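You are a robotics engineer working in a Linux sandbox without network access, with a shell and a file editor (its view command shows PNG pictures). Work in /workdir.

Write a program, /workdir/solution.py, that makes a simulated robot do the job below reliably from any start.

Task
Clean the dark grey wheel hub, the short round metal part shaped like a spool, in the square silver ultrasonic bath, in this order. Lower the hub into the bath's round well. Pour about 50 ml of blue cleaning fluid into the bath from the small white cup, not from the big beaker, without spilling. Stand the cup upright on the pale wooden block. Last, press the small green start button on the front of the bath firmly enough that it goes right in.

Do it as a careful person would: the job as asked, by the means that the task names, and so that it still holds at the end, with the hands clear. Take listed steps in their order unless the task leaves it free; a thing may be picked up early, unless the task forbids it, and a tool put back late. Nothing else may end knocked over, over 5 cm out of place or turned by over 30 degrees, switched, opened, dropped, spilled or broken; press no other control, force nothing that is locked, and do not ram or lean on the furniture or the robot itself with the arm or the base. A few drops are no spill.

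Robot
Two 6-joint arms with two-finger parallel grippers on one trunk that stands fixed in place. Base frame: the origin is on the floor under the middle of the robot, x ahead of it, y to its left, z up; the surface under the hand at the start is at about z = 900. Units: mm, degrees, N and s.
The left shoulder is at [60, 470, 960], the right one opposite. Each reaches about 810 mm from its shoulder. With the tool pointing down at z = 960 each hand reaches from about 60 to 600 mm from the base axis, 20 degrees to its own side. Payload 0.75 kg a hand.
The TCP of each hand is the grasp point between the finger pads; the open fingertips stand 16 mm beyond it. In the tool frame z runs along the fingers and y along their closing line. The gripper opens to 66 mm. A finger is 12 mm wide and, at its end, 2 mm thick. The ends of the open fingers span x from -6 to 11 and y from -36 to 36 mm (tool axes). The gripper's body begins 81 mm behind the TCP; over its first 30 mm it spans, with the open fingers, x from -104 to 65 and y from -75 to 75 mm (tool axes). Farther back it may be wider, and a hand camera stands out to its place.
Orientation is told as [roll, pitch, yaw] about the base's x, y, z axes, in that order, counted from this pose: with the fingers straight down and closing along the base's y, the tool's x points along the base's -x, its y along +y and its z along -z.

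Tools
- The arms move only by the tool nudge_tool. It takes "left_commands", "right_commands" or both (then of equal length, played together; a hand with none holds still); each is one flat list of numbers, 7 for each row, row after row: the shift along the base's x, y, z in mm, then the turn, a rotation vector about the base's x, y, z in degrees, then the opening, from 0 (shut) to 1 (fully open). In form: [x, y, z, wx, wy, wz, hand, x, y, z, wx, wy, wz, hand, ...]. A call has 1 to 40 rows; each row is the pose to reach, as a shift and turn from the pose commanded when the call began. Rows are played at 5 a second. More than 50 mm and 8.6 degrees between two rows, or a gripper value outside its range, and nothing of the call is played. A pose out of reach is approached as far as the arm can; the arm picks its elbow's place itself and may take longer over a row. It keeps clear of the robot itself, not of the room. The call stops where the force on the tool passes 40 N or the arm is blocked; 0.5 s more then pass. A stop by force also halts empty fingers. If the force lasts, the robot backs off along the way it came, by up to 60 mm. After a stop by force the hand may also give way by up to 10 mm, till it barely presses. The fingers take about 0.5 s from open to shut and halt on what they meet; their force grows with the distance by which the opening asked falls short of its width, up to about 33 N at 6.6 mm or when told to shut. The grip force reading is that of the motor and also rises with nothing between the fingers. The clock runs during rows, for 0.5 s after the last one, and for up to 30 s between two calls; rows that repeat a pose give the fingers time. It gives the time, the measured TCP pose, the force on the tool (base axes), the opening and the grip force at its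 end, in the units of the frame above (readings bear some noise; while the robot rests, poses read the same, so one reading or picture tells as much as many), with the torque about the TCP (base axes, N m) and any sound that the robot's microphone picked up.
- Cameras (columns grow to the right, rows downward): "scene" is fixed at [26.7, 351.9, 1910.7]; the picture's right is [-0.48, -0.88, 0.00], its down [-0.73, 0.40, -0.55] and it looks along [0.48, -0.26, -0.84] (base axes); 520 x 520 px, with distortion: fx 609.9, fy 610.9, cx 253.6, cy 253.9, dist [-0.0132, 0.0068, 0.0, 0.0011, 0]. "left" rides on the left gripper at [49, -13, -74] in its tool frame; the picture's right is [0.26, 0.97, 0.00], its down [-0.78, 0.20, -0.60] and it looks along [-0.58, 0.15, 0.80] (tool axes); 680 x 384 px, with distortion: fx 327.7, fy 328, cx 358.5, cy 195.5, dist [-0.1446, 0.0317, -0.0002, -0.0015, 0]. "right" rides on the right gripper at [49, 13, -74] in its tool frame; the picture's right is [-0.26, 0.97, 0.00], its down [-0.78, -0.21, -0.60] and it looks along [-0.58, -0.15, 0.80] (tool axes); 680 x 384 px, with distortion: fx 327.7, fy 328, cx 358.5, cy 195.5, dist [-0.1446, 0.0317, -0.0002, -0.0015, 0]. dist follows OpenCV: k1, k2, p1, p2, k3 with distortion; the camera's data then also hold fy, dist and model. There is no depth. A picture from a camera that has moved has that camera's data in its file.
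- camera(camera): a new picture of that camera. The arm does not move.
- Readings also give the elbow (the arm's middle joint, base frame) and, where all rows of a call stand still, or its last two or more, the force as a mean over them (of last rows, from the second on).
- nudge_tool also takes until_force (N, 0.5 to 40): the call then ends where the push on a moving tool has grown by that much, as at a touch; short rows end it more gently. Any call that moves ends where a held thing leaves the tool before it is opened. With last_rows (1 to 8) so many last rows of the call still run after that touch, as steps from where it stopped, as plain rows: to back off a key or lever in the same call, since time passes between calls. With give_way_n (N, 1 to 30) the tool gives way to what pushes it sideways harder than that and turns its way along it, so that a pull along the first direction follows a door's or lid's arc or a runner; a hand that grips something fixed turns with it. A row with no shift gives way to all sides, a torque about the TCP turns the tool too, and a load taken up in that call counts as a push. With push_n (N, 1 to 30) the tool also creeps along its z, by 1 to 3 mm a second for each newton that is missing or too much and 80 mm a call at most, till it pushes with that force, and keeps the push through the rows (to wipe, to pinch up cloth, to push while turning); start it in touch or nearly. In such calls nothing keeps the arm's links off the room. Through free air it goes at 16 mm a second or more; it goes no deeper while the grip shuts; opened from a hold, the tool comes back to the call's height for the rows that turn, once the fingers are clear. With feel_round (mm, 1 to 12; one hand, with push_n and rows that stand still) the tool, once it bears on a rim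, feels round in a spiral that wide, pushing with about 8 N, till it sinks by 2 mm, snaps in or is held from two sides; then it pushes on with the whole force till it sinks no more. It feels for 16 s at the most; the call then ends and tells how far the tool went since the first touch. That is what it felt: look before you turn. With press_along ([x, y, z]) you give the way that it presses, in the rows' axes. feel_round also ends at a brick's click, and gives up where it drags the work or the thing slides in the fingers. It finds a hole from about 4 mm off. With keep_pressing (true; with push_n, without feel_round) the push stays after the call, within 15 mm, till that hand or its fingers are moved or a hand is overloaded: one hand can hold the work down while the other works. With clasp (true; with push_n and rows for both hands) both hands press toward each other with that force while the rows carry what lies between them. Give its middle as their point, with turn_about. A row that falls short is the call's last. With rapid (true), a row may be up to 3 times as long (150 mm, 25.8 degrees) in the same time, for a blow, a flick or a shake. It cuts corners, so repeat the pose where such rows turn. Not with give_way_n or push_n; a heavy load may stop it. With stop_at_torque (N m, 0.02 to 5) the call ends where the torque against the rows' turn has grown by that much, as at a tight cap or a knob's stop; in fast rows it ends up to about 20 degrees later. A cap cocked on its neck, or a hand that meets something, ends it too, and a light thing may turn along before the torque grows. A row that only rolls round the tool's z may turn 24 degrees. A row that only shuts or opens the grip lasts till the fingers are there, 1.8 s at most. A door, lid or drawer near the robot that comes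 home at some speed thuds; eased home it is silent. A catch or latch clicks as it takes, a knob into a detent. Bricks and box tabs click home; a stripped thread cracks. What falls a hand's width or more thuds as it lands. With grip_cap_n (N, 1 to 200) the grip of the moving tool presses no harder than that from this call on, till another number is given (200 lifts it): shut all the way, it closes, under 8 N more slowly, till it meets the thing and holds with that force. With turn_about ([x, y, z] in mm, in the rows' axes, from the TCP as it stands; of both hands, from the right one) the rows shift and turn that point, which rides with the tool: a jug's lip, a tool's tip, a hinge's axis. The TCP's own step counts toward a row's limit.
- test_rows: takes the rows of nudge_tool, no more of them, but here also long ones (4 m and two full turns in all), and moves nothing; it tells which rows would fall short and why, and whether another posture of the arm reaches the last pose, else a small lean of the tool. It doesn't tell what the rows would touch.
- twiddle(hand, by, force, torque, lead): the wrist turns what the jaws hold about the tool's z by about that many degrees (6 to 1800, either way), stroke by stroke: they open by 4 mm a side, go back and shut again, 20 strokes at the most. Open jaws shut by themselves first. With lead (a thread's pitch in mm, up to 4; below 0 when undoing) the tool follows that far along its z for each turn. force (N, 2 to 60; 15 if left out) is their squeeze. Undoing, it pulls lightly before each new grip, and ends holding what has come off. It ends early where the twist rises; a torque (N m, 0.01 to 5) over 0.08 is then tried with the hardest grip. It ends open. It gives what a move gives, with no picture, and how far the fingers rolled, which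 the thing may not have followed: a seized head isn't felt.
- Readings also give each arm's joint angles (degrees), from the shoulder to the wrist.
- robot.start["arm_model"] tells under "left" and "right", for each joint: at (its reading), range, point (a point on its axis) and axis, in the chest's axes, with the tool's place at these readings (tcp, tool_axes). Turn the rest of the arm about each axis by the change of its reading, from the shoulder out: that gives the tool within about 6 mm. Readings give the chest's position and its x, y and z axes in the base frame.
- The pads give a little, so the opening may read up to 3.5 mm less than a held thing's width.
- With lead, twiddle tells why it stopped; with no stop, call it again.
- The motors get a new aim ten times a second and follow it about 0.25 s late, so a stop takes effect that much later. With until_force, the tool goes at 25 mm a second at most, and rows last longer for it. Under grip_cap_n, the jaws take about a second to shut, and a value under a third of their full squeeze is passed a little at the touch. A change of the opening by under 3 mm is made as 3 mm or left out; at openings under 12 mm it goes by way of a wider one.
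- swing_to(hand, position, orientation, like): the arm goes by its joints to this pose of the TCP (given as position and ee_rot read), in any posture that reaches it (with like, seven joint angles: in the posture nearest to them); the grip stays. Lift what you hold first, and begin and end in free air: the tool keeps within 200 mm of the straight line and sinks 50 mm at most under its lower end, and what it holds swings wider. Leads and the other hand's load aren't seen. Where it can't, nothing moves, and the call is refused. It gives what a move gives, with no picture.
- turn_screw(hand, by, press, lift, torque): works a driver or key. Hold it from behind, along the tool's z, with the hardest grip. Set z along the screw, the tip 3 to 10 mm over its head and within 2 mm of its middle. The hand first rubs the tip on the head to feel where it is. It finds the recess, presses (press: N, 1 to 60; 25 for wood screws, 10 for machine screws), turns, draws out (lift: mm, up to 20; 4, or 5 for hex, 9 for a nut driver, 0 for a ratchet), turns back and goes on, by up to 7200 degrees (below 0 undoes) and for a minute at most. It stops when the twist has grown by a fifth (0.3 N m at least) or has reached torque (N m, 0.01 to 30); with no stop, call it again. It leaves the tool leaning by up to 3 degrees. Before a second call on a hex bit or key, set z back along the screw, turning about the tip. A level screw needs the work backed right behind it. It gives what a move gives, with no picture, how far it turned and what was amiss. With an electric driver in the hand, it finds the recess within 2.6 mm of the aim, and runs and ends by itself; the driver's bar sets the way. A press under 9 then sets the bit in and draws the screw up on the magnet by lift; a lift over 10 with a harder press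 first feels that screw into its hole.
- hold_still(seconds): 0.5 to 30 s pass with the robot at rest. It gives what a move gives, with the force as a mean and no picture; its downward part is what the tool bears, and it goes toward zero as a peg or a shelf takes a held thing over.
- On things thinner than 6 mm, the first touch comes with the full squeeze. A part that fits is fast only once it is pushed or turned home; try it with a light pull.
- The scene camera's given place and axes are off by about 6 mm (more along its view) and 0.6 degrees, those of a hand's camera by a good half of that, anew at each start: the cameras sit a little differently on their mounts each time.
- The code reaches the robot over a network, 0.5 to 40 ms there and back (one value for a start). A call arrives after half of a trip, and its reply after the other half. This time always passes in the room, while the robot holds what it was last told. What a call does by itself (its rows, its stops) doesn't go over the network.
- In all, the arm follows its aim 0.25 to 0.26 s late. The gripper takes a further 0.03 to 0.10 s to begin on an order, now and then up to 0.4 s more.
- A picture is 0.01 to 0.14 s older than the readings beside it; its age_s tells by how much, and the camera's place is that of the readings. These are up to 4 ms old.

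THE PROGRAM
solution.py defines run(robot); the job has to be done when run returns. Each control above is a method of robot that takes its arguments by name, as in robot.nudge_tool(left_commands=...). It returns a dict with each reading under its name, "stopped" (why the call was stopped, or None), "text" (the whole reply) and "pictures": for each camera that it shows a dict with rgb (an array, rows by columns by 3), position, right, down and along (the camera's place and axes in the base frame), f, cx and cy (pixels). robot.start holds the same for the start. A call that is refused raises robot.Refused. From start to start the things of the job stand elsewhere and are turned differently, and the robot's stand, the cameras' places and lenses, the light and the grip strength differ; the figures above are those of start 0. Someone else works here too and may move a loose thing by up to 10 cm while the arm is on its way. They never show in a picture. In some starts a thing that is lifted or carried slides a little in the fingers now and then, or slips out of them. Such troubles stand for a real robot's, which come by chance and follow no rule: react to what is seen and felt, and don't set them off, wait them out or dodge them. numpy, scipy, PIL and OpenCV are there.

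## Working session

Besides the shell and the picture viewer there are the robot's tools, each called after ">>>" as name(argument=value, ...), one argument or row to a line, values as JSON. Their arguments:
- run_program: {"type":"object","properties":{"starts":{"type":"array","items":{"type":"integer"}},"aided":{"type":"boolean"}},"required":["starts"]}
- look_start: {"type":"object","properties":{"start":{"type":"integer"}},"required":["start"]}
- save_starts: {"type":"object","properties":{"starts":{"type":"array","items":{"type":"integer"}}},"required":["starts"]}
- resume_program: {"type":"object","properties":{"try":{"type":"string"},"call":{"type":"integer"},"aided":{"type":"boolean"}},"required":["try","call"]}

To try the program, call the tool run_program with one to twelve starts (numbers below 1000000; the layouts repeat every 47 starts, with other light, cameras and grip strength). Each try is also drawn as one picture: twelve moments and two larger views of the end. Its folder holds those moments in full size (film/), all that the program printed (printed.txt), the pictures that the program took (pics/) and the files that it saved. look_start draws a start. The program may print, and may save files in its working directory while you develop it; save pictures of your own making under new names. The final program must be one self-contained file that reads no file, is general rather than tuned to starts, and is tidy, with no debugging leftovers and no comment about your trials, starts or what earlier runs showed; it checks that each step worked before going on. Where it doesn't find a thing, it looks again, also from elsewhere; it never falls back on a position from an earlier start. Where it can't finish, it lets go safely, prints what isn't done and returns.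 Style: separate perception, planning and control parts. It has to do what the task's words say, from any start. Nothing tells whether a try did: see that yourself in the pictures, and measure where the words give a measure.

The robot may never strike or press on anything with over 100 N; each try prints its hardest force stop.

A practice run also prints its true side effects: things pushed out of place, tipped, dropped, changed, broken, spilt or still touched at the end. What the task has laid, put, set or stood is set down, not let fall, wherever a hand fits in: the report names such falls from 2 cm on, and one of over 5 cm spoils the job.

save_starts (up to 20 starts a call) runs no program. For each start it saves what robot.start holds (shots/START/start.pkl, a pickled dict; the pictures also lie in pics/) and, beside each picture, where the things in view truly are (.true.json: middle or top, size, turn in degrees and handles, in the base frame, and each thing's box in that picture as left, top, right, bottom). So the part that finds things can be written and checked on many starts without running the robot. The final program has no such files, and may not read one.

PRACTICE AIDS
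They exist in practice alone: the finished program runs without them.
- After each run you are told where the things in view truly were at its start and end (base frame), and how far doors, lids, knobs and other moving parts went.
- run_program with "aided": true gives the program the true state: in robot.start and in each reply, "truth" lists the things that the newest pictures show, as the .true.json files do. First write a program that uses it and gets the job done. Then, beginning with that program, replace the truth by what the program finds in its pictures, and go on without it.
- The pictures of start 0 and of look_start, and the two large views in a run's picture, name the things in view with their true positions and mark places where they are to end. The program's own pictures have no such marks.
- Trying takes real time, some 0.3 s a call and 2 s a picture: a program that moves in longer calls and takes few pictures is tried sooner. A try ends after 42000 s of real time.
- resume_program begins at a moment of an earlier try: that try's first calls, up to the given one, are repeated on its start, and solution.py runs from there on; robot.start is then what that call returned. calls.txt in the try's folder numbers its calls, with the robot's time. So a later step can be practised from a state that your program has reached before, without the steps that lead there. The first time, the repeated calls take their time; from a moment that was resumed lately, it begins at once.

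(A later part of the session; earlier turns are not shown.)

```bash
cd /workdir && ls && wc -l src/* dev/* && cat src/a_head.py src/b_percep.py
```

```text
dev
pics
runs
shots
solution.py
src
start0
tab.py
viz
   115 src/a_head.py
   499 src/b_percep.py
   371 src/c_plan.py
   123 src/d_control.py
   228 src/e_job.py
    39 dev/base.py
    20 dev/build.py
    59 dev/cal_bath.py
    31 dev/dbg.py
    55 dev/devlib.py
    19 dev/e1.py
    38 dev/e2.py
    18 dev/e3.py
     6 dev/fric.py
     7 dev/held.py
    41 dev/kin.py
    39 dev/m1.py
    36 dev/m2.py
    17 dev/m3.py
    10 dev/m4.py
    48 dev/m5.py
     1 dev/mk.sh
    11 dev/mont.py
    17 dev/mv.py
    10 dev/show.py
     7 dev/t2.py
    11 dev/t3.py
    14 dev/t_plan.py
    14 dev/t_scene.py
    20 dev/vis.py
    11 dev/x_pour.py
  1935 total
"""Cleans the wheel hub in the ultrasonic bath.

The hub is lowered into the well, 50 ml are poured in from the cup, the cup is
stood on the wooden block and the start button is pressed.

Parts: geometry, perception (outline models fitted to pictures), planning
(kinematics, clearance, choice of hand poses), control (arm motion, the steps).
Units are mm, degrees, N, s and ml; everything is in the robot's base frame.
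"""
import math
from dataclasses import dataclass, replace

import cv2
import numpy as np
from scipy.ndimage import map_coordinates
from scipy.optimize import least_squares
from scipy.spatial.transform import Rotation

# ----------------------------------------------------------------------------
# Geometry
# ----------------------------------------------------------------------------

BENCH_Z = 900.0
UP = np.array([0.0, 0.0, 1.0])
TOOL_DOWN = np.diag([-1.0, 1.0, -1.0])

HUB_RADIUS, HUB_SHOULDER_Z, HUB_TOP_Z, BEARING_RADIUS = 34.0, 45.0, 55.0, 16.0
CUP_FOOT_RADIUS, CUP_RIM_RADIUS, CUP_HEIGHT = 28.2, 34.0, 70.0
CUP_WALL, CUP_FLOOR = 1.5, 2.0
BEAKER_FOOT_RADIUS, BEAKER_RIM_RADIUS, BEAKER_HEIGHT = 43.0, 48.0, 130.0
BLOCK_HALF, BLOCK_HEIGHT = np.array([70.0, 45.0]), 34.0
BATH_HALF, BATH_TOP_Z, BATH_HEIGHT, PANEL_X = 100.0, 138.3, 142.0, -105.0
WELL_RADIUS, WELL_FLOOR_RADIUS, WELL_FLOOR_Z = 87.7, 82.0, 74.3
BUTTON, BUTTON_RADIUS = np.array([-113.0, -65.0, 35.0]), 9.8
DISPLAY_Y, DISPLAY_Z = (-4.4, 65.8), (22.5, 50.7)


def turn(vector):
    """The rotation matrix of a rotation vector in degrees."""
    return Rotation.from_rotvec(np.asarray(vector, float), degrees=True).as_matrix()


def turn_vector(matrix):
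    return Rotation.from_matrix(matrix).as_rotvec(degrees=True)


def about_y(angle):
    c, s = math.cos(math.radians(angle)), math.sin(math.radians(angle))
    return np.array([[c, 0.0, s], [0.0, 1.0, 0.0], [-s, 0.0, c]])


def about_z(angle):
    c, s = math.cos(math.radians(angle)), math.sin(math.radians(angle))
    return np.array([[c, -s, 0.0], [s, c, 0.0], [0.0, 0.0, 1.0]])


def bearing_of(vector):
    """The angle of a vector's horizontal part against the base's x."""
    return math.degrees(math.atan2(vector[1], vector[0]))


def length(vector):
    return float(np.linalg.norm(vector))


def unit(vectors):
    vectors = np.asarray(vectors, float)
    return vectors / np.maximum(np.linalg.norm(vectors, axis=-1, keepdims=True), 1e-9)


def turn_between(start, end):
    """The least rotation that takes one direction to another."""
    axis = np.cross(start, end)
    return turn(unit(axis) * math.degrees(math.atan2(length(axis), np.dot(start, end))))


@dataclass(frozen=True, eq=False)
class Pose:
    at: np.ndarray
    axes: np.ndarray

    def __matmul__(self, other):
        return Pose(self.place(other.at), self.axes @ other.axes)

    def inverse(self):
        return Pose(-self.axes.T @ self.at, self.axes.T)

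    def place(self, points):
        """Points of this pose's own frame in the outer frame."""
        return np.asarray(points, float) @ self.axes.T + self.at

    def local(self, points):
        return (np.asarray(points, float) - self.at) @ self.axes

    def shifted(self, shift):
        return Pose(self.at + shift, self.axes)

    def nudged(self, six, pivot):
        """Shifted by six[:3] and turned by six[3:] about a point of its own frame."""
        axes = turn(six[3:]) @ self.axes
        return Pose(self.place(pivot) + six[:3] - axes @ pivot, axes)

    def upright(self):
        """The same pose with its lean taken out."""
        return Pose(self.at, turn_between(self.axes[:, 2], UP) @ self.axes)

    @property
    def lean(self):
        return math.degrees(math.acos(np.clip(self.axes[2, 2], -1, 1)))


def standing(x, y, z=BENCH_Z, yaw=0.0):
    return Pose(np.array([x, y, z], float), about_z(yaw))


# ----------------------------------------------------------------------------
# Perception: pictures
# ----------------------------------------------------------------------------

# Colour mixes in which the inner side of an edge is the higher one.
BRIGHT, DARK, WOOD, GREEN, EITHER = range(5)
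MIXES = np.array([[0.33, 0.34, 0.33], [-0.33, -0.34, -0.33], [1.2, 0.0, -0.9],
                  [-1.0, 2.0, -1.0], [0.33, 0.34, 0.33]], np.float32)
FAINT_EDGE = 0.02
NOISE_FLOOR = 25.0


class View:
    """A picture with its camera's model and a mask of what the fingers hide."""

    def __init__(self, picture):
        self.rgb = np.asarray(picture["rgb"], np.float32)
        self.smooth = cv2.GaussianBlur(self.rgb, (0, 0), 0.7)
        u, _, v = np.linalg.svd(np.array([picture[k] for k in ("right", "down", "along")], float).T)
        self.pose = Pose(np.array(picture["position"], float), u @ v)
        self.focal = np.array([picture["f"], picture.get("fy", picture["f"])], float)
        self.centre = np.array([picture["cx"], picture["cy"]], float)
        self.dist = [float(k) for k in picture.get("dist", [0.0] * 5)]
        self.free = np.zeros(self.rgb.shape[:2], np.uint8)
        self.free[3:-3, 3:-3] = 1

    def project(self, points):
        seen = self.pose.local(points)
        depth = np.maximum(seen[..., 2], 1.0)
        x, y = np.clip(seen[..., 0] / depth, -3, 3), np.clip(seen[..., 1] / depth, -3, 3)
        k1, k2, p1, p2, k3 = self.dist
        r = x * x + y * y
        gain = 1 + r * (k1 + r * (k2 + r * k3))
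        return np.stack([x * gain + 2 * p1 * x * y + p2 * (r + 2 * x * x),
                         y * gain + p1 * (r + 2 * y * y) + 2 * p2 * x * y], -1) * self.focal + self.centre

    def index(self, pixels):
        """Rows and columns; pixels off the picture go to its masked border."""
        rows, columns = self.free.shape
        return (np.clip(pixels[..., 1] + 0.5, 0, rows - 1).astype(int),
                np.clip(pixels[..., 0] + 0.5, 0, columns - 1).astype(int))

    def shows(self, pixels):
        return self.free[self.index(pixels)] > 0

    def hide(self, points):
        """Masks the convex hull of these points."""
        hull = cv2.convexHull(np.clip(self.project(points), -5000, 5000).astype(np.int32))
        cv2.fillConvexPoly(self.free, hull, 0)

    def scale(self, point):
        """Pixels per mm at this point."""
        return self.focal[0] / max(length(point - self.pose.at), 40.0)

    def sample(self, pixels):
        """RGB at fractional pixels."""
        where = [pixels[..., 1], pixels[..., 0]]
        return np.stack([map_coordinates(self.smooth[..., k], where, order=1, mode="nearest")
                         for k in range(3)], -1)

    def edge_directions(self, mix, blur):
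        """The gradient of a colour mix as complex numbers, of size 1 at clear edges."""
        tone = cv2.GaussianBlur(np.log(self.smooth + NOISE_FLOOR) @ MIXES[mix], (0, 0), blur)
        rows, columns = np.gradient(tone)
        gradient = (columns + 1j * rows) * math.hypot(blur, 1.0)
        return (gradient / np.hypot(np.abs(gradient), 2 * FAINT_EDGE) * self.free).astype(np.complex64)


# ----------------------------------------------------------------------------
# Perception: outlines
#
# An outline is an array with a row for each sample of a visible edge: the
# point, the edge's direction (inner side to the left, as seen) and the colour
# mix.  The functions take the camera's place in the thing's own frame, whose
# origin is the middle of its foot.
# ----------------------------------------------------------------------------

def ring(radius, z, mix, count=36):
    angles = (np.arange(count) + 0.5) * 2 * np.pi / count
    c, s, one = np.cos(angles), np.sin(angles), np.ones(count)
    return np.c_[radius * c, radius * s, z * one, -s, c, 0 * one, mix * one]


def line(start, end, mix, count):
    start, end = np.array(start, float), np.array(end, float)
    shares = (np.arange(count)[:, None] + 1.0) / (count + 1)
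    return np.c_[start + shares * (end - start), np.tile(unit(end - start), (count, 1)), np.full(count, mix)]


def reversed_edge(edge):
    return edge * [1, 1, 1, -1, -1, -1, 1]


def facing(edge, eye, taper=0.0):
    """Which samples of a ring lie on the side of a cone that faces the eye."""
    normals = np.c_[unit(edge[:, :2]), np.full(len(edge), -taper)]
    return ((eye - edge[:, :3]) * normals).sum(1) > 0


def cone_sides(foot_radius, foot_z, top_radius, top_z, eye, mix, count):
    """The two straight edges that a cone shows."""
    radius_at_eye = foot_radius + (top_radius - foot_radius) * (eye[2] - foot_z) / (top_z - foot_z)
    if radius_at_eye >= length(eye[:2]):
        return np.zeros((0, 7))
    half = math.degrees(math.acos(max(radius_at_eye / length(eye[:2]), -1.0)))
    right, left = (about_z(bearing_of(eye) + a)[:, 0] for a in (half, -half))
    return np.vstack([line(right * foot_radius + UP * foot_z, right * top_radius + UP * top_z, mix, count),
                      line(left * top_radius + UP * top_z, left * foot_radius + UP * foot_z, mix, count)])


def passes_at(points, eye, z):
    """How far from the axis the sight lines of points cross a height; inf if they do not."""
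    share = (z - points[:, 2]) / np.maximum(eye[2] - points[:, 2], 1e-6)
    radius = np.linalg.norm(points[:, :2] + share[:, None] * (eye[:2] - points[:, :2]), axis=1)
    return np.where((share > 1e-6) & (share < 1), radius, np.inf)


def hub_outline(eye):
    flange, under = ring(HUB_RADIUS, 42.0, EITHER, 48), ring(HUB_RADIUS, 38.0, EITHER)
    foot = ring(HUB_RADIUS, 4.0, EITHER)
    shoulder, seat = ring(22.0, HUB_SHOULDER_Z, EITHER, 24), ring(BEARING_RADIUS, HUB_SHOULDER_Z, EITHER, 20)
    outline = np.vstack([
        flange, under[facing(under, eye)], foot, shoulder[facing(shoulder, eye)], seat[facing(seat, eye)],
        cone_sides(21.0, 6.0, 21.0, 36.0, eye, EITHER, 5),
        ring(BEARING_RADIUS, HUB_TOP_Z, EITHER, 20), ring(13.3, HUB_TOP_Z, DARK, 24),
        ring(9.2, HUB_TOP_Z, BRIGHT, 14), ring(6.5, HUB_TOP_Z, DARK, 16)])
    for radius, z in ((21.0, 14), (21.0, 26), (HUB_RADIUS, 38), (HUB_RADIUS, 42), (22.0, HUB_SHOULDER_Z),
                      (BEARING_RADIUS, 50), (BEARING_RADIUS, HUB_TOP_Z)):
        outline = outline[passes_at(outline, eye, z) > radius - 0.3]
    return outline


def vessel_outline(eye, foot_radius, rim_radius, height):
    taper = (rim_radius - foot_radius) / height
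    rim, foot = ring(rim_radius, height, BRIGHT, 72), ring(foot_radius, 0.0, BRIGHT)
    near = facing(rim, eye, taper)
    rim[near, 6] = EITHER
    return np.vstack([rim[~near], rim[near][::2], foot[facing(foot, eye, taper)],
                      cone_sides(foot_radius, 0.0, rim_radius, height, eye, BRIGHT, 12)])


def cup_outline(eye):
    return vessel_outline(eye, CUP_FOOT_RADIUS, CUP_RIM_RADIUS, CUP_HEIGHT)


def beaker_outline(eye):
    return vessel_outline(eye, BEAKER_FOOT_RADIUS, BEAKER_RIM_RADIUS, BEAKER_HEIGHT)


def box_sides(half, eye):
    """For each side of a box, counter-clockwise from the -x side: its two foot corners and if it shows."""
    corners = np.array([[-1, 1, 0], [-1, -1, 0], [1, -1, 0], [1, 1, 0]]) * [half[0], half[1], 0.0]
    pairs = zip(corners, np.roll(corners, -1, 0))
    return [(a, b, np.dot(eye - a, np.cross(b - a, UP)) > 0) for a, b in pairs]


def block_outline(eye):
    sides, top, edges = box_sides(BLOCK_HALF, eye), UP * BLOCK_HEIGHT, []
    for k, (a, b, shows) in enumerate(sides):
        count = int(length(b - a) / 7)
        edges.append(line(a + top, b + top, BRIGHT if shows else WOOD, count))
        if shows:
            edges.append(line(a, b, WOOD, count // 2))
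        if shows != sides[k - 1][2]:
            edges.append(line(a + top, a, WOOD, 3) if shows else line(a, a + top, WOOD, 3))
    return np.vstack(edges)


def button_outline(eye):
    """In the bath's frame."""
    seat = Pose(np.r_[PANEL_X, BUTTON[1:]], about_y(-90))
    eye, proud = seat.local(eye), PANEL_X - BUTTON[0] - 1
    face, foot = ring(BUTTON_RADIUS - 0.3, proud, GREEN, 24), ring(BUTTON_RADIUS, 0.0, GREEN, 24)
    outline = np.vstack([face[~facing(face, eye)], foot[facing(foot, eye)]])
    return np.c_[seat.place(outline[:, :3]), outline[:, 3:6] @ seat.axes.T, outline[:, 6]]


def bath_outline(eye):
    """The bath's front faces its own -x."""
    sides, top, edges = box_sides((BATH_HALF, BATH_HALF), eye), UP * BATH_TOP_Z, []
    above = eye[2] > BATH_HEIGHT + 10
    if above:
        floor = ring(WELL_FLOOR_RADIUS, WELL_FLOOR_Z, EITHER, 30)
        edges += [ring(WELL_RADIUS, BATH_HEIGHT, EITHER, 48), floor[passes_at(floor, eye, BATH_HEIGHT) < WELL_RADIUS - 3]]
    for k, (a, b, shows) in enumerate(sides):
        if shows or above:
            edges.append(line(a + top, b + top, DARK if k == 0 and shows and above else EITHER, 20 if k == 0 else 12))
        if shows or sides[k - 1][2]:
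            edges.append(line(a + top / 2, a + top, EITHER, 6))
    if sides[0][2]:
        (right, left), (low, high) = DISPLAY_Y, DISPLAY_Z
        corners = [(PANEL_X, y, z) for y, z in ((left, low), (right, low), (right, high), (left, high))]
        edges += [line(corners[k - 1], corners[k], GREEN, 8 if k % 2 else 4) for k in range(4)]
        edges += [line((PANEL_X + 1.5, BATH_HALF, 5.5), (PANEL_X + 1.5, -BATH_HALF, 5.5), BRIGHT, 14), button_outline(eye)]
    return np.vstack(edges)


def colours_at(view, pose, points):
    pixels = view.project(pose.place(points))
    return view.sample(pixels[view.shows(pixels)])


def any_colour(view, pose):
    return 1.0


def wood_colour(view, pose):
    """How much of the block's top is pale yellow."""
    shares = np.linspace(-0.85, 0.85, 7)
    points = [(x * BLOCK_HALF[0], y * BLOCK_HALF[1], BLOCK_HEIGHT) for x in shares for y in shares]
    red, green, blue = colours_at(view, pose, points).T
    return float(np.mean((blue < 0.85 * red) & (green > 0.66 * red) & (red > 110))) if len(red) else 0.0


def white_rim(radius, height):
    def share(view, pose):
        colours = colours_at(view, pose, ring(radius - 1.5, height - 0.5, BRIGHT)[:, :3])
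        white = (colours.min(1) > 0.7 * colours.max(1)) & (colours.max(1) > 80)
        return float(white.mean()) if len(white) else 0.0
    return share


@dataclass(frozen=True)
class Shape:
    name: str
    outline: object
    height: float
    grain: float  # step of the search for it
    colour: object = any_colour
    yaws: tuple = (0.0,)

    @property
    def pivot(self):
        return UP * self.height


HUB = Shape("hub", hub_outline, HUB_TOP_Z, 3.0)
CUP = Shape("cup", cup_outline, CUP_HEIGHT, 5.0, white_rim(CUP_RIM_RADIUS, CUP_HEIGHT))
BEAKER = Shape("beaker", beaker_outline, BEAKER_HEIGHT, 7.0, white_rim(BEAKER_RIM_RADIUS, BEAKER_HEIGHT))
BLOCK = Shape("block", block_outline, BLOCK_HEIGHT, 9.0, wood_colour, tuple(range(0, 180, 10)))
BATH = Shape("bath", bath_outline, BATH_HEIGHT, 9.0, any_colour, tuple(range(-48, 49, 6)))


# ----------------------------------------------------------------------------
# Perception: finding and fitting
# ----------------------------------------------------------------------------

@dataclass(frozen=True)
class Sighting:
    pose: Pose
    support: float  # share of the outline in view that has an edge under it
    in_view: float  # share of the outline that the picture can show

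    @property
    def evidence(self):
        return self.support * math.sqrt(self.in_view)


def trace(view, pose, outline):
    """The outline's pixels and its inward normals there."""
    pixels = view.project(pose.place(outline[:, :3]))
    along = unit(view.project(pose.place(outline[:, :3] + 0.1 * outline[:, 3:6])) - pixels)
    return pixels, np.c_[along[:, 1], -along[:, 0]]


def nearest_edges(view, pixels, normals, mixes, reach):
    """Along each normal, the offset in pixels and the strength of the likeliest edge."""
    steps = np.arange(-math.ceil(reach) - 1, math.ceil(reach) + 1.1, 0.5)
    places = pixels[:, None] + steps[None, :, None] * normals[:, None]
    colours = view.sample(places)
    tones = (colours * MIXES[mixes][:, None]).sum(2) / (colours.mean((1, 2))[:, None] + NOISE_FLOOR)
    slopes = (tones[:, 4:] - tones[:, :-4]) / 2
    slopes[mixes == EITHER] = np.abs(slopes[mixes == EITHER])
    steps = steps[2:-2]
    peaks = np.zeros_like(slopes, bool)
    peaks[:, 1:-1] = (slopes[:, 1:-1] >= slopes[:, :-2]) & (slopes[:, 1:-1] > slopes[:, 2:])
    peaks &= view.shows(places[:, 2:-2])
    merit = np.sqrt(np.maximum(slopes, 0)) * peaks * np.exp(-(steps / reach) ** 2)
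    best, rows = np.clip(merit.argmax(1), 1, len(steps) - 2), np.arange(len(pixels))
    before, at, after = (slopes[rows, best + k] for k in (-1, 0, 1))
    fraction = np.clip(0.5 * (after - before) / np.maximum(2 * at - before - after, 1e-6), -0.5, 0.5)
    return steps[best] + 0.5 * fraction, np.where(merit.max(1) > 0, at, 0.0)


def fit(view, outline_of, pivot, guess, spread, reach):
    """Moves a pose till its outline lies on the picture's edges.

    spread is how far the guess may be off in each of its six freedoms (mm and
    degrees), reach how far from the outline edges are looked for at first (pixels).
    """
    six, spread = np.zeros(6), np.array(spread, float)
    for span in [max(reach * 0.7 ** k, 2.0) for k in range(8)]:
        pose = guess.nudged(six, pivot)
        outline = outline_of(pose.local(view.pose.at))
        pixels, normals = trace(view, pose, outline)
        shown = view.shows(pixels)
        if shown.sum() < 12:
            return Sighting(pose, 0.0, 0.0)
        outline, pixels, normals = outline[shown], pixels[shown], normals[shown]
        offsets, strengths = nearest_edges(view, pixels, normals, outline[:, 6].astype(int), span)
        slopes = np.stack([((view.project(guess.nudged(six + 0.05 * step, pivot).place(outline[:, :3])) - pixels)
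                            * normals).sum(1) / 0.05 for step in np.eye(6)], 1)
        trust, change = np.clip(strengths / FAINT_EDGE - 0.5, 0, 1.5), np.zeros(6)
        for width in (span, span / 2, span / 3, span / 3):
            weights = 0.3 * trust / (1 + ((offsets - slopes @ change) / width) ** 2) ** 2
            change = np.linalg.solve((slopes.T * weights) @ slopes + np.diag(spread ** -2),
                                     (slopes.T * weights) @ offsets - six * spread ** -2)
        six += change
    hits = (np.abs(offsets - slopes @ change) < 1.0) * np.clip(strengths / FAINT_EDGE - 0.5, 0, 1)
    return Sighting(guess.nudged(six, pivot), float(hits.mean()), float(shown.mean()))


def candidates(view, shape, low, high, heights, yaws, count):
    """The upright poses in a rectangle whose outlines best follow the picture's edges."""
    blur = max(0.4 * shape.grain * view.scale(np.r_[(low + high) / 2, heights[0] + shape.height]), 0.5)
    fields = {}
    tile = int(100 / shape.grain)
    xs, ys = (np.arange(a, b + 1, shape.grain) for a, b in zip(low, high))
    scores = np.zeros((len(heights), len(yaws), len(xs), len(ys)), np.float32)
    for h, w, i, j in np.ndindex(len(heights), len(yaws), -(-len(xs) // tile), -(-len(ys) // tile)):
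        part = (slice(i * tile, (i + 1) * tile), slice(j * tile, (j + 1) * tile))
        grid = np.stack(np.meshgrid(xs[part[0]], ys[part[1]], [heights[h]], indexing="ij"), -1)[:, :, 0]
        middle = standing(*grid.mean((0, 1)), yaws[w])
        outline = shape.outline(middle.local(view.pose.at))[::2]
        normals = trace(view, middle, outline)[1] @ [1, -1j]
        rows, columns = view.index(view.project(grid[:, :, None] + outline[:, :3] @ middle.axes.T))
        for mix in np.unique(outline[:, 6]).astype(int):
            if mix not in fields:
                fields[mix] = view.edge_directions(mix, blur)
            chosen = outline[:, 6] == mix
            agreement = fields[mix][rows[..., chosen], columns[..., chosen]] * normals[chosen]
            merit = (agreement ** 2).real if mix == EITHER else agreement.real
            scores[h, w, part[0], part[1]] += merit.sum(2) / len(outline)
    poses = []
    for _ in range(count):
        h, w, i, j = np.unravel_index(scores.argmax(), scores.shape)
        poses.append(standing(xs[i], ys[j], heights[h], yaws[w]))
        scores[:, :, max(i - 2, 0):i + 3, max(j - 2, 0):j + 3] = -1
    return poses


SCENE_SPREAD = (50, 50, 1.5, 0.3, 0.3, 20)
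HAND_SPREAD = (50, 50, 12, 3, 3, 20)


def refine(view, shape, guess, spread, reach):
    sighting = fit(view, shape.outline, shape.pivot, guess, spread, reach)
    return replace(sighting, support=sighting.support * min(1.0, shape.colour(view, sighting.pose) / 0.8))


def search(view, shape, low, high, heights, spread, yaws=None):
    """The best sighting of a thing that stands in a rectangle at one of these heights."""
    guesses = candidates(view, shape, np.array(low, float), np.array(high, float), heights, yaws or shape.yaws, 6)
    sightings = [refine(view, shape, guess, spread, 1.5 + 1.2 * shape.grain * view.scale(guess.place(shape.pivot)))
                 for guess in guesses]
    return max(sightings, key=lambda sighting: sighting.evidence)


# ----------------------------------------------------------------------------
# Perception: the hand in its own camera
# ----------------------------------------------------------------------------

FULL_OPENING = 66.0
FINGER_TIP_X, FINGER_TIP_Z = (-2.0, 8.5), 16.0
# Corners of a finger in the tool frame, with y counted from its tip's inner face.
FINGER_BLADE = np.array([[-2, 0, 16], [8.5, 0, 16], [8.5, 2.5, 16], [-19.5, 4.6, -35], [21, 4.6, -35],
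                         [21.5, 19, -35], [-19.5, 19, -35]], float)
FINGER_ROOT = np.array([[x, y, z] for y in (1.5, 34.0) for x, z in ((24.5, -38), (29, -48), (29, -62), (-26, -52))])


def finger_points(corners, side, opening):
    return (corners + [0, opening / 2, 0]) * [1, side, 1]


def fingers_outline(opening):
    corners = np.array([[-19.5, 5.0, -35], [-2, 0.4, 16], [8.5, 0.4, 16], [8, 2.3, 16], [17, 13, -20]])
    edges = []
    for side in (1, -1):
        a, b, c, d, e = finger_points(corners, side, opening)
        edge = np.vstack([line(a, b, DARK, 24), line(b, c, DARK, 7), line(d, e, DARK, 20)])
        edges.append(reversed_edge(edge) if side > 0 else edge)
    return np.vstack(edges)


def true_mount(view, tool, opening):
    """Where the camera truly sits on the hand, judged by the open fingers; None if they are unclear."""
    outline, pivot = fingers_outline(opening), tool.local(view.pose.at)
    starts = [tool.shifted(tool.axes @ shift) for shift in np.vstack([np.zeros(3), 5 * np.eye(3), -5 * np.eye(3)])]
    best = max((fit(view, lambda eye: outline, pivot, start, (6, 6, 6, 0.35, 0.35, 0.35), 14) for start in starts),
               key=lambda sighting: sighting.support)
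    return best.pose.inverse() @ view.pose if best.support > 0.55 else None


def hide_fingers(view, tool, opening):
    for side in (1, -1):
        for corners in (FINGER_BLADE, FINGER_ROOT):
            view.hide(tool.place(finger_points(corners, side, opening)))
    view.free = cv2.erode(view.free, np.ones((7, 7), np.uint8))


# ----------------------------------------------------------------------------
# Perception: the fluid in the cup
# ----------------------------------------------------------------------------

def cup_bore(z):
    """The cup's inner radius at a height."""
    return CUP_FOOT_RADIUS - CUP_WALL + (CUP_RIM_RADIUS - CUP_FOOT_RADIUS) * z / CUP_HEIGHT


def cup_lining():
    """Points that cover the inside of the cup."""
    wall = [ring(cup_bore(z), z, 0, 120)[:, :3] for z in np.arange(CUP_FLOOR + 0.5, CUP_HEIGHT - 1, 0.5)]
    floor = [ring(r, CUP_FLOOR, 0, int(4 * r) + 1)[:, :3] for r in np.arange(0.5, cup_bore(0), 1.0)]
    return np.vstack(wall + floor)


def fluid_volume(up, level):
    """The ml in the cup below the plane up . point = level, in the cup's frame."""
    slices = np.linspace(CUP_FLOOR, CUP_HEIGHT, 137)
    z = (slices[1:] + slices[:-1]) / 2
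    radius = cup_bore(z)
    chord = np.clip((level - up[2] * z) / max(length(up[:2]), 1e-6) / radius, -1, 1)
    areas = radius ** 2 * (np.pi - np.arccos(chord) + chord * np.sqrt(1 - chord ** 2))
    return float(areas.sum() * (slices[1] - slices[0]) / 1000)


def volume_kept(tilt):
    """The ml that stay in the cup at this tilt."""
    up = about_y(-tilt) @ UP
    return fluid_volume(up, up @ [cup_bore(CUP_HEIGHT), 0, CUP_HEIGHT])


def tilt_keeping(volume):
    tilts = np.arange(95.0, 0.0, -1.0)
    return float(np.interp(volume, [volume_kept(tilt) + 1e-6 * (95 - tilt) for tilt in tilts], tilts))


@dataclass(frozen=True)
class Fluid:
    up: np.ndarray  # normal of its surface in the cup's frame
    level: float
    misfit: float  # share of the cup's inside that looks otherwise

    @property
    def volume(self):
        return fluid_volume(self.up, self.level)

    @property
    def tilt(self):
        return math.degrees(math.acos(np.clip(self.up[2], -1, 1)))


def measure_fluid(view, cup, up, up_spread):
    """Fits the plane that parts the cup's dark blue inside from its white inside; None if that is hidden.

    up is the expected normal in the cup's frame, up_spread how many degrees it may be off.
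    """
    points = cup_lining()
    pixels = view.project(cup.place(points))
    seen = view.shows(pixels) & (passes_at(points, cup.local(view.pose.at), CUP_HEIGHT) < cup_bore(CUP_HEIGHT) - 2)
    if seen.sum() < 500:
        return None
    points, red = points[seen], view.sample(pixels[seen])[:, 0]
    wet = np.clip((0.55 - red / max(np.percentile(red, 85), 80.0)) / 0.3, 0, 1)
    heights = points @ up
    order = np.argsort(heights)
    level = heights[order][np.cumsum(wet[order] - 0.5).argmax()]
    across = np.linalg.svd(up[None])[2][1:]

    def plane(x):
        return unit(up + np.radians(x[:2]) @ across), x[2]

    def errors(x, softness):
        normal, height = plane(x)
        return np.r_[0.5 + 0.5 * np.tanh((height - points @ normal) / softness) - wet, 0.5 * x[:2] / up_spread]

    x = np.array([0.0, 0.0, level])
    for softness in (3.0, 0.8):
        x = least_squares(errors, x, args=(softness,)).x
    return Fluid(*plane(x), float(np.mean(np.abs(errors(x, 0.8)[:-2]) > 0.6)))


def standing_cup(view, sighting, spread):
    """Sharpens a sighting of the upright cup by its fluid's edge, and measures the fluid."""
    pose, fluid = sighting.pose, None
    for up_spread in (10.0, 1.0, 0.3):
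        fluid = measure_fluid(view, pose, UP, up_spread)
        if fluid is None:
            break
        height = fluid.level / fluid.up[2]
        shore = ring(cup_bore(height), height, DARK, 60)

        def outline(eye):
            return np.vstack([cup_outline(eye), shore[passes_at(shore, eye, CUP_HEIGHT) < cup_bore(CUP_HEIGHT) - 1]])

        pose = fit(view, outline, CUP.pivot, pose, spread, 6).pose
    return replace(sighting, pose=pose), fluid
```

```bash
cd /workdir && cat src/c_plan.py
```

```text
# ----------------------------------------------------------------------------
# Planning: the arm's kinematics
# ----------------------------------------------------------------------------

JOINTS = [0, 1, 3, 4, 5, 6]  # the six of the seven told joints that move
LEAST_BEND = 7.0


def aim(heading, tilt, rolled=False):
    """Tool axes that point outward by tilt from straight down; rolled puts the camera on top."""
    return about_z(heading) @ about_y(-tilt) @ TOOL_DOWN @ about_z(180.0 * rolled)


class Kinematics:
    """A waist, two links in a vertical plane and a three-axis wrist that stays bent one way."""

    def __init__(self, start, side):
        model = start["arm_model"][side]
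        shoulder, elbow, wrist = (np.array(model["point"][k], float) for k in (1, 3, 5))
        self.shoulder = np.array(start["chest position"], float) + shoulder
        self.upper, self.fore = length(elbow - shoulder), length(wrist - elbow)
        self.hand = length(np.array(model["tcp"]) - wrist)
        sense = float(np.sign(model["axis"][0][2]))
        self.senses = np.array([sense, 1, 1, sense, 1, sense])
        outward = (elbow - shoulder) @ about_z(sense * model["at"][0])[:, 0]
        self.crank = math.degrees(math.atan2(outward, elbow[2] - shoulder[2])) - model["at"][1]
        self.limits = np.array(model["range"], float)[JOINTS]
        self.limits[2, 0], self.limits[4, 0] = self.crank, 0.0

    def read(self, angles):
        return np.array(angles, float)[JOINTS] * self.senses

    def elbow(self, q):
        return self.shoulder + (about_z(q[0]) @ about_y(q[1] + self.crank))[:, 2] * self.upper

    def forward(self, q):
        forearm = about_z(q[0]) @ about_y(q[1] + q[2])
        axes = forearm @ about_z(q[3]) @ about_y(q[4]) @ about_z(q[5])
        return Pose(self.elbow(q) + forearm[:, 2] * self.fore + axes[:, 2] * self.hand, axes)

    def inverse(self, pose):
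        """The joint angles for a tool pose; a pose too far off gives the stretched arm."""
        wrist = pose.at - pose.axes[:, 2] * self.hand - self.shoulder
        cosine = (wrist @ wrist - self.upper ** 2 - self.fore ** 2) / (2 * self.upper * self.fore)
        bend = max(math.acos(np.clip(cosine, -1, 1)), math.radians(LEAST_BEND))
        rise = (math.atan2(length(wrist[:2]), wrist[2])
                - math.atan2(self.fore * math.sin(bend), self.upper + self.fore * math.cos(bend)))
        waist = bearing_of(wrist)
        rest = (about_z(waist) @ about_y(math.degrees(rise + bend))).T @ pose.axes
        return np.array([waist, math.degrees(rise) - self.crank, math.degrees(bend) + self.crank,
                         bearing_of(rest[:, 2]), math.degrees(math.acos(np.clip(rest[2, 2], -1, 1))),
                         bearing_of([-rest[2, 0], rest[2, 1]])])

    def spare(self, pose):
        """By how many degrees the joints stay off their ends, the stretched arm and the straight wrist."""
        q = self.inverse(pose)
        return float(min((q - self.limits[:, 0] - [6, 4, 11, 7, 14, 7]).min(), (self.limits[:, 1] - 7 - q).min()))

    def heading(self, point):
        return bearing_of(point - self.shoulder)

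    def distance(self, point):
        return length((point - self.shoulder)[:2])

    def outward(self, point):
        return about_z(self.heading(point))[:, 0]

    def swung(self, pose, angle):
        return standing(*self.shoulder, angle) @ pose.shifted(-self.shoulder)

    def way(self, q, end):
        """Joint angles along an even way round the shoulder, from q to a tool pose."""
        start, last = self.forward(q), self.inverse(end)
        shares = np.linspace(0, 1, 3 + int(np.abs(last - q).max() / 2))[1:]
        if abs(last[5] - q[5]) > 100:
            return [q + share * (last - q) for share in shares]
        swing = self.heading(end.at) - self.heading(start.at)
        end = self.swung(end, -swing)
        six = np.r_[end.at - start.at, turn_vector(end.axes @ start.axes.T)]
        return [self.inverse(self.swung(start.nudged(share * six, np.zeros(3)), share * swing)) for share in shares]

    def leaned(self, pose, pivot, most):
        """The pose, pitched up about a point by the least angle that brings it in reach; None if none does."""
        axis = np.cross(self.outward(pivot), UP)
        for angle in np.arange(0.0, most + 0.1, 1.0):
            tipped = pose.nudged(np.r_[0, 0, 0, axis * angle], pose.local(pivot))
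            if self.spare(tipped) > 0:
                return tipped
        return None


class Calibration:
    """How far the joints truly stand from their readings, learnt from what is seen to be level."""
    DOUBT = np.array([0.2, 0.7, 1.0, 2.0, 2.5, 2.5])

    def __init__(self, kinematics):
        self.kinematics, self.offsets, self.covariance = kinematics, np.zeros(6), np.diag(self.DOUBT ** 2)
        self.last = np.zeros(6)

    def learn(self, q, seen, height, noise):
        """A Kalman step for a level thing at a known height; seen is its pose in the tool's frame."""
        def faults(offsets):
            pose = self.kinematics.forward(q + offsets) @ seen
            return np.r_[np.degrees(pose.axes[:2, 2]), pose.at[2] - height]

        self.covariance += np.diag(self.DOUBT ** 2) * 0.2 * min(np.abs(q - self.last).sum() / 150, 1.0)
        slopes = np.stack([(faults(self.offsets + 0.1 * step) - faults(self.offsets)) / 0.1 for step in np.eye(6)], 1)
        gain = self.covariance @ slopes.T @ np.linalg.inv(slopes @ self.covariance @ slopes.T + np.diag(noise) ** 2)
        self.offsets = self.offsets - gain @ faults(self.offsets)
        self.covariance -= gain @ slopes @ self.covariance
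        self.last = q


# ----------------------------------------------------------------------------
# Planning: clearance
# ----------------------------------------------------------------------------

def lattice(xs, ys, zs):
    return np.array([(x, y, z) for x in xs for y in ys for z in zs], float)


HAND_BODY = np.vstack([
    lattice((-32, 26), np.linspace(-75, 75, 7), (-78, -120)),  # the fingers' rail
    lattice((-26, 26), (-35, 0, 35), (-150, -185, -220)),  # the wrist
    lattice((50,), (-22, 0, 22), (-62, -82)), lattice((66,), (-22, 0, 22), (-71,)),  # the camera
    [(x, y, z) for x, z in ((-107, -113), (-98, -87), (-80, -78), (-72, -130)) for y in (-22, 22)]])  # the bracket
HUB_BODY = np.vstack([ring(HUB_RADIUS, z, 0, 16)[:, :3] for z in (0.0, 42.0)])
CUP_BODY = np.vstack([ring(CUP_FOOT_RADIUS, 0.0, 0, 16)[:, :3], ring(CUP_RIM_RADIUS, CUP_HEIGHT, 0, 16)[:, :3]])


def hand_points(tool, opening):
    blade = np.vstack([FINGER_BLADE, (FINGER_BLADE[[0, 1]] + FINGER_BLADE[[6, 5]]) / 2, FINGER_ROOT])
    return tool.place(np.vstack([HAND_BODY, finger_points(blade, 1, opening), finger_points(blade, -1, opening)]))


def arm_points(kinematics, tool, opening):
    wrist, elbow = tool.at - tool.axes[:, 2] * kinematics.hand, kinematics.elbow(kinematics.inverse(tool))
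    forearm = wrist + np.linspace(0, 0.7, 5)[:, None] * (elbow - wrist) - 35 * UP
    sideways = 30 * np.cross(kinematics.outward(wrist), UP)
    return np.vstack([hand_points(tool, opening), forearm + sideways, forearm - sideways])


def gaps(shape, pose, points):
    """How far each point is from a standing thing; below zero inside it."""
    local = pose.upright().local(points)
    radius, above = np.linalg.norm(local[:, :2], axis=1), local[:, 2] - shape.height
    if shape in (BLOCK, BATH):
        beyond = np.abs(local[:, :2]) - (BLOCK_HALF if shape is BLOCK else (-PANEL_X, BATH_HALF))
        beside = np.linalg.norm(np.maximum(beyond, 0), axis=1) + np.minimum(beyond.max(1), 0)
        if shape is BATH:
            beside = np.maximum(beside, WELL_RADIUS - 3 - radius)
    else:
        beside = radius - (BEAKER_RIM_RADIUS if shape is BEAKER else CUP_RIM_RADIUS)
    return np.hypot(np.maximum(beside, 0), np.maximum(above, 0)) + np.minimum(np.maximum(beside, above), 0)


def clearance(points, things, skip=()):
    return min([gaps(shape, pose, points).min() for shape, pose in things.items() if shape not in skip] + [100.0])


def merit(kinematics, poses, opening, things, skip=()):
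    """How good a row of tool poses is: by its clearance, then by its joints' room; None if out of reach."""
    spare = min(kinematics.spare(pose) for pose in poses)
    if spare <= 0:
        return None
    room = clearance(np.vstack([arm_points(kinematics, pose, opening) for pose in poses]), things, skip)
    return min(room, 15.0) + 0.2 * min(room, 40.0) + 0.3 * min(spare, 12.0)


def best_of(options):
    """The plan with the highest merit among (merit, plan) pairs; None if there is none."""
    options = [option for option in options if option[0] is not None]
    return max(options, key=lambda option: option[0])[1] if options else None


# ----------------------------------------------------------------------------
# Planning: hand poses for the steps
# ----------------------------------------------------------------------------

HUB_OPENING, CUP_GRIP_TILT, PRESS_TILT = 40.0, 45.0, 56.0
CROSSING_REACH, HUB_OFF_MIDDLE = 560.0, 37.0
ROLLED_SWINGS = (20, 12, 28, 36, 45, 55)  # heading against the arm's plane; without it the last joint is at its end


def hub_grip(heading, tilt):
    """The tool in the hub's frame: the fingertips' low corners beside the bearing, on the shoulder."""
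    axes = aim(heading, tilt)
    return Pose(UP * HUB_SHOULDER_Z - axes @ [FINGER_TIP_X[1], 0, FINGER_TIP_Z], axes)


def cup_grip(heading):
    """The tool in the cup's frame: the fingers round its narrow foot, the camera over its mouth."""
    axes = aim(heading, CUP_GRIP_TILT, rolled=True)
    return Pose(about_z(heading) @ [2.0, 0, 13.0] - axes @ [FINGER_TIP_X[0], 0, FINGER_TIP_Z], axes)


def on(thing, grip):
    """A grip that is given along the base's axes, set on a thing as it was seen."""
    return Pose(thing.at, turn_between(UP, thing.axes[:, 2])) @ grip


def backed(pose, back, up=0.0):
    return pose.shifted(-back * pose.axes[:, 2] + up * UP)


def route(kinematics, start, end, height):
    """Tool poses from one place to another that pass at this height, and short of the bench's back."""
    way = [pose.shifted(UP * max(height - pose.at[2], 0.0)) for pose in (start, end)]
    if abs(kinematics.heading(end.at) - kinematics.heading(start.at)) > 12:
        way[1:1] = [pose.shifted(kinematics.outward(pose.at) * min(CROSSING_REACH - kinematics.distance(pose.at), 0.0))
                    for pose in way]
    return way + [end]


def plan_view(kinematics, mount, things, point, distance, tilts, side=0):
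    """A clear pose from which the hand's camera sees a point over the fingertips; rolled if a side is given."""
    options = []
    for rank, tilt in enumerate(tilts):
        for farther in (0, 40, -40, 80, -80):
            for swing in (20, 30, 45) if side else (0,):
                axes = aim(kinematics.heading(point) + side * swing, tilt, rolled=side != 0)
                pose = Pose(point - axes @ mount.place(np.array([0, -0.15, 1]) * (distance + farther)), axes)
                if clearance(hand_points(pose, FULL_OPENING), things) > 30 and pose.at[2] > BENCH_Z + 60:
                    value = merit(kinematics, [pose], FULL_OPENING, things)
                    options.append((value and value - rank - 0.05 * abs(farther) - 0.02 * swing, pose))
    return best_of(options)


def plan_hub_grip(kinematics, things, tilt):
    hub, options = things[HUB].upright(), []
    for swing in range(-45, 46, 15):
        heading = kinematics.heading(hub.at) + swing
        grip = on(hub, hub_grip(heading, tilt))
        value = merit(kinematics, [grip, backed(grip, 50, 10)], FULL_OPENING, things, [HUB])
        options.append((value and value - 0.05 * abs(swing), heading))
    return best_of(options)


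def plan_cup_grip(kinematics, things, sides=(1, -1)):
    """The heading of the grip and to which side of the arm's plane it swings."""
    cup, options = things[CUP].upright(), []
    for side in sides:
        for rank, swing in enumerate(ROLLED_SWINGS):
            heading = kinematics.heading(cup.at) + side * swing
            grip = on(cup, cup_grip(heading))
            value = merit(kinematics, [grip, backed(grip, 60), backed(grip, 0, 75)], FULL_OPENING, things, [CUP])
            options.append((value and value - 0.3 * rank - (side != sides[0]), (heading, side)))
    return best_of(options)


def turned_to(tool, heading):
    """A tool pose in a round thing's frame, turned about that thing's axis to this heading."""
    return standing(0, 0, 0, heading - bearing_of(tool.axes[:, 2])) @ tool


def plan_well(kinematics, bath, grip, side):
    """The merit and the tool poses of the best way down into the well, to its side away from the pour."""
    bath, options = bath.upright(), []
    for aside in (85, 70, 55, 40, 25):
        for swing in (0, -12, 12):
            spot = bath.at - HUB_OFF_MIDDLE * about_z(kinematics.heading(bath.at) + side * aside)[:, 0]
            tool = turned_to(grip, kinematics.heading(spot) + swing)
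            feet = [spot + (WELL_FLOOR_Z + height) * UP for height in (0, 20, 45, 70, 95)]
            way = [kinematics.leaned(tool.shifted(foot), foot + 25 * UP, 28 if k else 10) for k, foot in enumerate(feet)]
            if all(way):
                lean = (way[0] @ grip.inverse()).lean
                way[0] = way[0].shifted(UP * HUB_RADIUS * math.sin(math.radians(lean)))
                room = min(gaps(BATH, bath, hand_points(pose, HUB_OPENING)).min() for pose in way)
                value = min(room, 18.0) - 0.7 * lean - 0.03 * abs(swing) + 0.15 * aside
                options.append((value, (value, way[::-1])))
    return best_of(options) or (None, None)


def plan_hub_tilt(kinematics, bath, side):
    """How far the hand has to tilt on the hub so that it reaches into the well."""
    return best_of([(plan_well(kinematics, bath, hub_grip(0, tilt), side)[0], tilt) for tilt in (25, 30, 35, 40)])


@dataclass(frozen=True, eq=False)
class Pour:
    """Tips the held cup, sideways and forward, by rolling the last joint alone."""
    level: Pose  # the tool before it rolls
    grip: Pose
    side: int

    def rolled(self, roll):
        return Pose(self.level.at, self.level.axes @ about_z(-self.side * roll))

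    def tool(self, tilt):
        rolls = np.arange(10.0, 150.0, 10.0)
        return self.rolled(np.interp(tilt, [(self.rolled(roll) @ self.grip.inverse()).lean for roll in rolls], rolls))

    def shifted(self, shift):
        return replace(self, level=self.level.shifted(shift))


def stream(cup):
    """Where the fluid may fall from a tilted cup: off its foot, off its lip and thrown past the lip."""
    way = unit(cup.axes[:, 2] * [1, 1, 0])
    down = unit(cup.axes[:, 2] * cup.axes[2, 2] - UP)
    lip = cup.place(UP * CUP_HEIGHT) + CUP_RIM_RADIUS * down
    return np.array([cup.at + CUP_FOOT_RADIUS * down, lip, lip + 25 * way])[:, :2]


def plan_pour(kinematics, things, grip, side, tilts):
    """The lowest pour over these tilts whose stream stays well inside the rim and misses the hub."""
    bath, hub, options = things[BATH].upright(), things[HUB].upright(), []
    for swing, pitch in lattice((0, -10, -20), (40, 45, 50, 55, 60), (0,))[:, :2]:
        heading = kinematics.heading(bath.at) + side * swing
        middle = Pour(Pose(bath.at + (BATH_HEIGHT + 24) * UP, aim(heading, pitch, rolled=True)), grip, side)
        tools = [middle.tool(tilt) for tilt in tilts]
        cups = [tool @ grip.inverse() for tool in tools]
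        hand = np.vstack([hand_points(tool, 2 * CUP_FOOT_RADIUS) for tool in tools])
        body, falls = np.vstack([cup.place(CUP_BODY) for cup in cups]), np.array([stream(cup) for cup in cups[1:]])
        for shift in lattice(range(-48, 49, 8), range(-56, 57, 8), (0,)) @ about_z(heading).T:
            inside = WELL_RADIUS - np.linalg.norm(falls + (shift - bath.at)[:2], axis=2).max()
            if inside < 15:
                continue
            off_hub = np.linalg.norm(falls[:, 1:] + (shift - hub.at)[:2], axis=2).min() - HUB_RADIUS
            for rise in range(0, 60, 4):
                moved = shift + rise * UP
                if min(gaps(BATH, bath, hand + moved).min() - 4, gaps(BATH, bath, body + moved).min(),
                       (body + moved)[:, 2].min() - hub.at[2] - HUB_TOP_Z) > 11:
                    break
            spare = min(kinematics.spare(tool.shifted(moved)) for tool in tools)
            if spare > 0:
                value = min(inside, 35) + 0.7 * min(off_hub, 25) - 0.3 * rise - 0.2 * pitch + 0.2 * min(spare, 15)
                options.append((value, middle.shifted(moved)))
    return best_of(options)


def plan_stand(kinematics, things, grip, side, spots):
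    """The tool pose that stands the held cup on the best of these (cost, spot) pairs; None if none is in reach."""
    options = []
    for cost, spot in spots:
        for rank, swing in enumerate(ROLLED_SWINGS):
            tool = turned_to(grip, kinematics.heading(spot) + side * swing)
            down = kinematics.leaned(tool.shifted(spot), spot, 7)
            over = kinematics.leaned(tool.shifted(spot + 45 * UP), spot + 45 * UP, 18)
            if down and over:
                lean = (down @ grip.inverse()).lean
                down = down.shifted(UP * CUP_FOOT_RADIUS * math.sin(math.radians(lean)))
                value = merit(kinematics, [over, backed(down, 60)], FULL_OPENING, things, [CUP])
                options.append((value and value - cost - 1.5 * lean - 0.3 * rank, (over, down)))
    return best_of(options)


def block_spots(block):
    """Places on the block that bear the cup's whole foot, the middle at the least cost."""
    return [(0.15 * abs(x) + 0.5 * abs(y), block.upright().place([x, y, BLOCK_HEIGHT]))
            for x in (0, -16, 16, -32, 32) for y in (0, -8, 8)]


def press_pose(bath, heading, rolled_by=0.0):
    """The tool with the shut fingertips' foremost corner on the middle of the button."""
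    axes = aim(heading, PRESS_TILT) @ about_z(rolled_by)
    return Pose(bath.place(BUTTON) - axes @ [FINGER_TIP_X[0], 0, FINGER_TIP_Z], axes)


def plan_press(kinematics, things):
    bath, options = things[BATH].upright(), []
    inward = bath.axes[:, 0]
    for swing in range(-30, 31, 5):
        heading = bearing_of(inward) + swing
        pose = press_pose(bath, heading)
        way = [pose, pose.shifted(-25 * inward), backed(pose.shifted(-25 * inward), 70, 20)]
        value = merit(kinematics, way, FULL_OPENING, things, [BATH])
        options.append((value and value - 0.15 * abs(swing), heading))
    return best_of(options)
```

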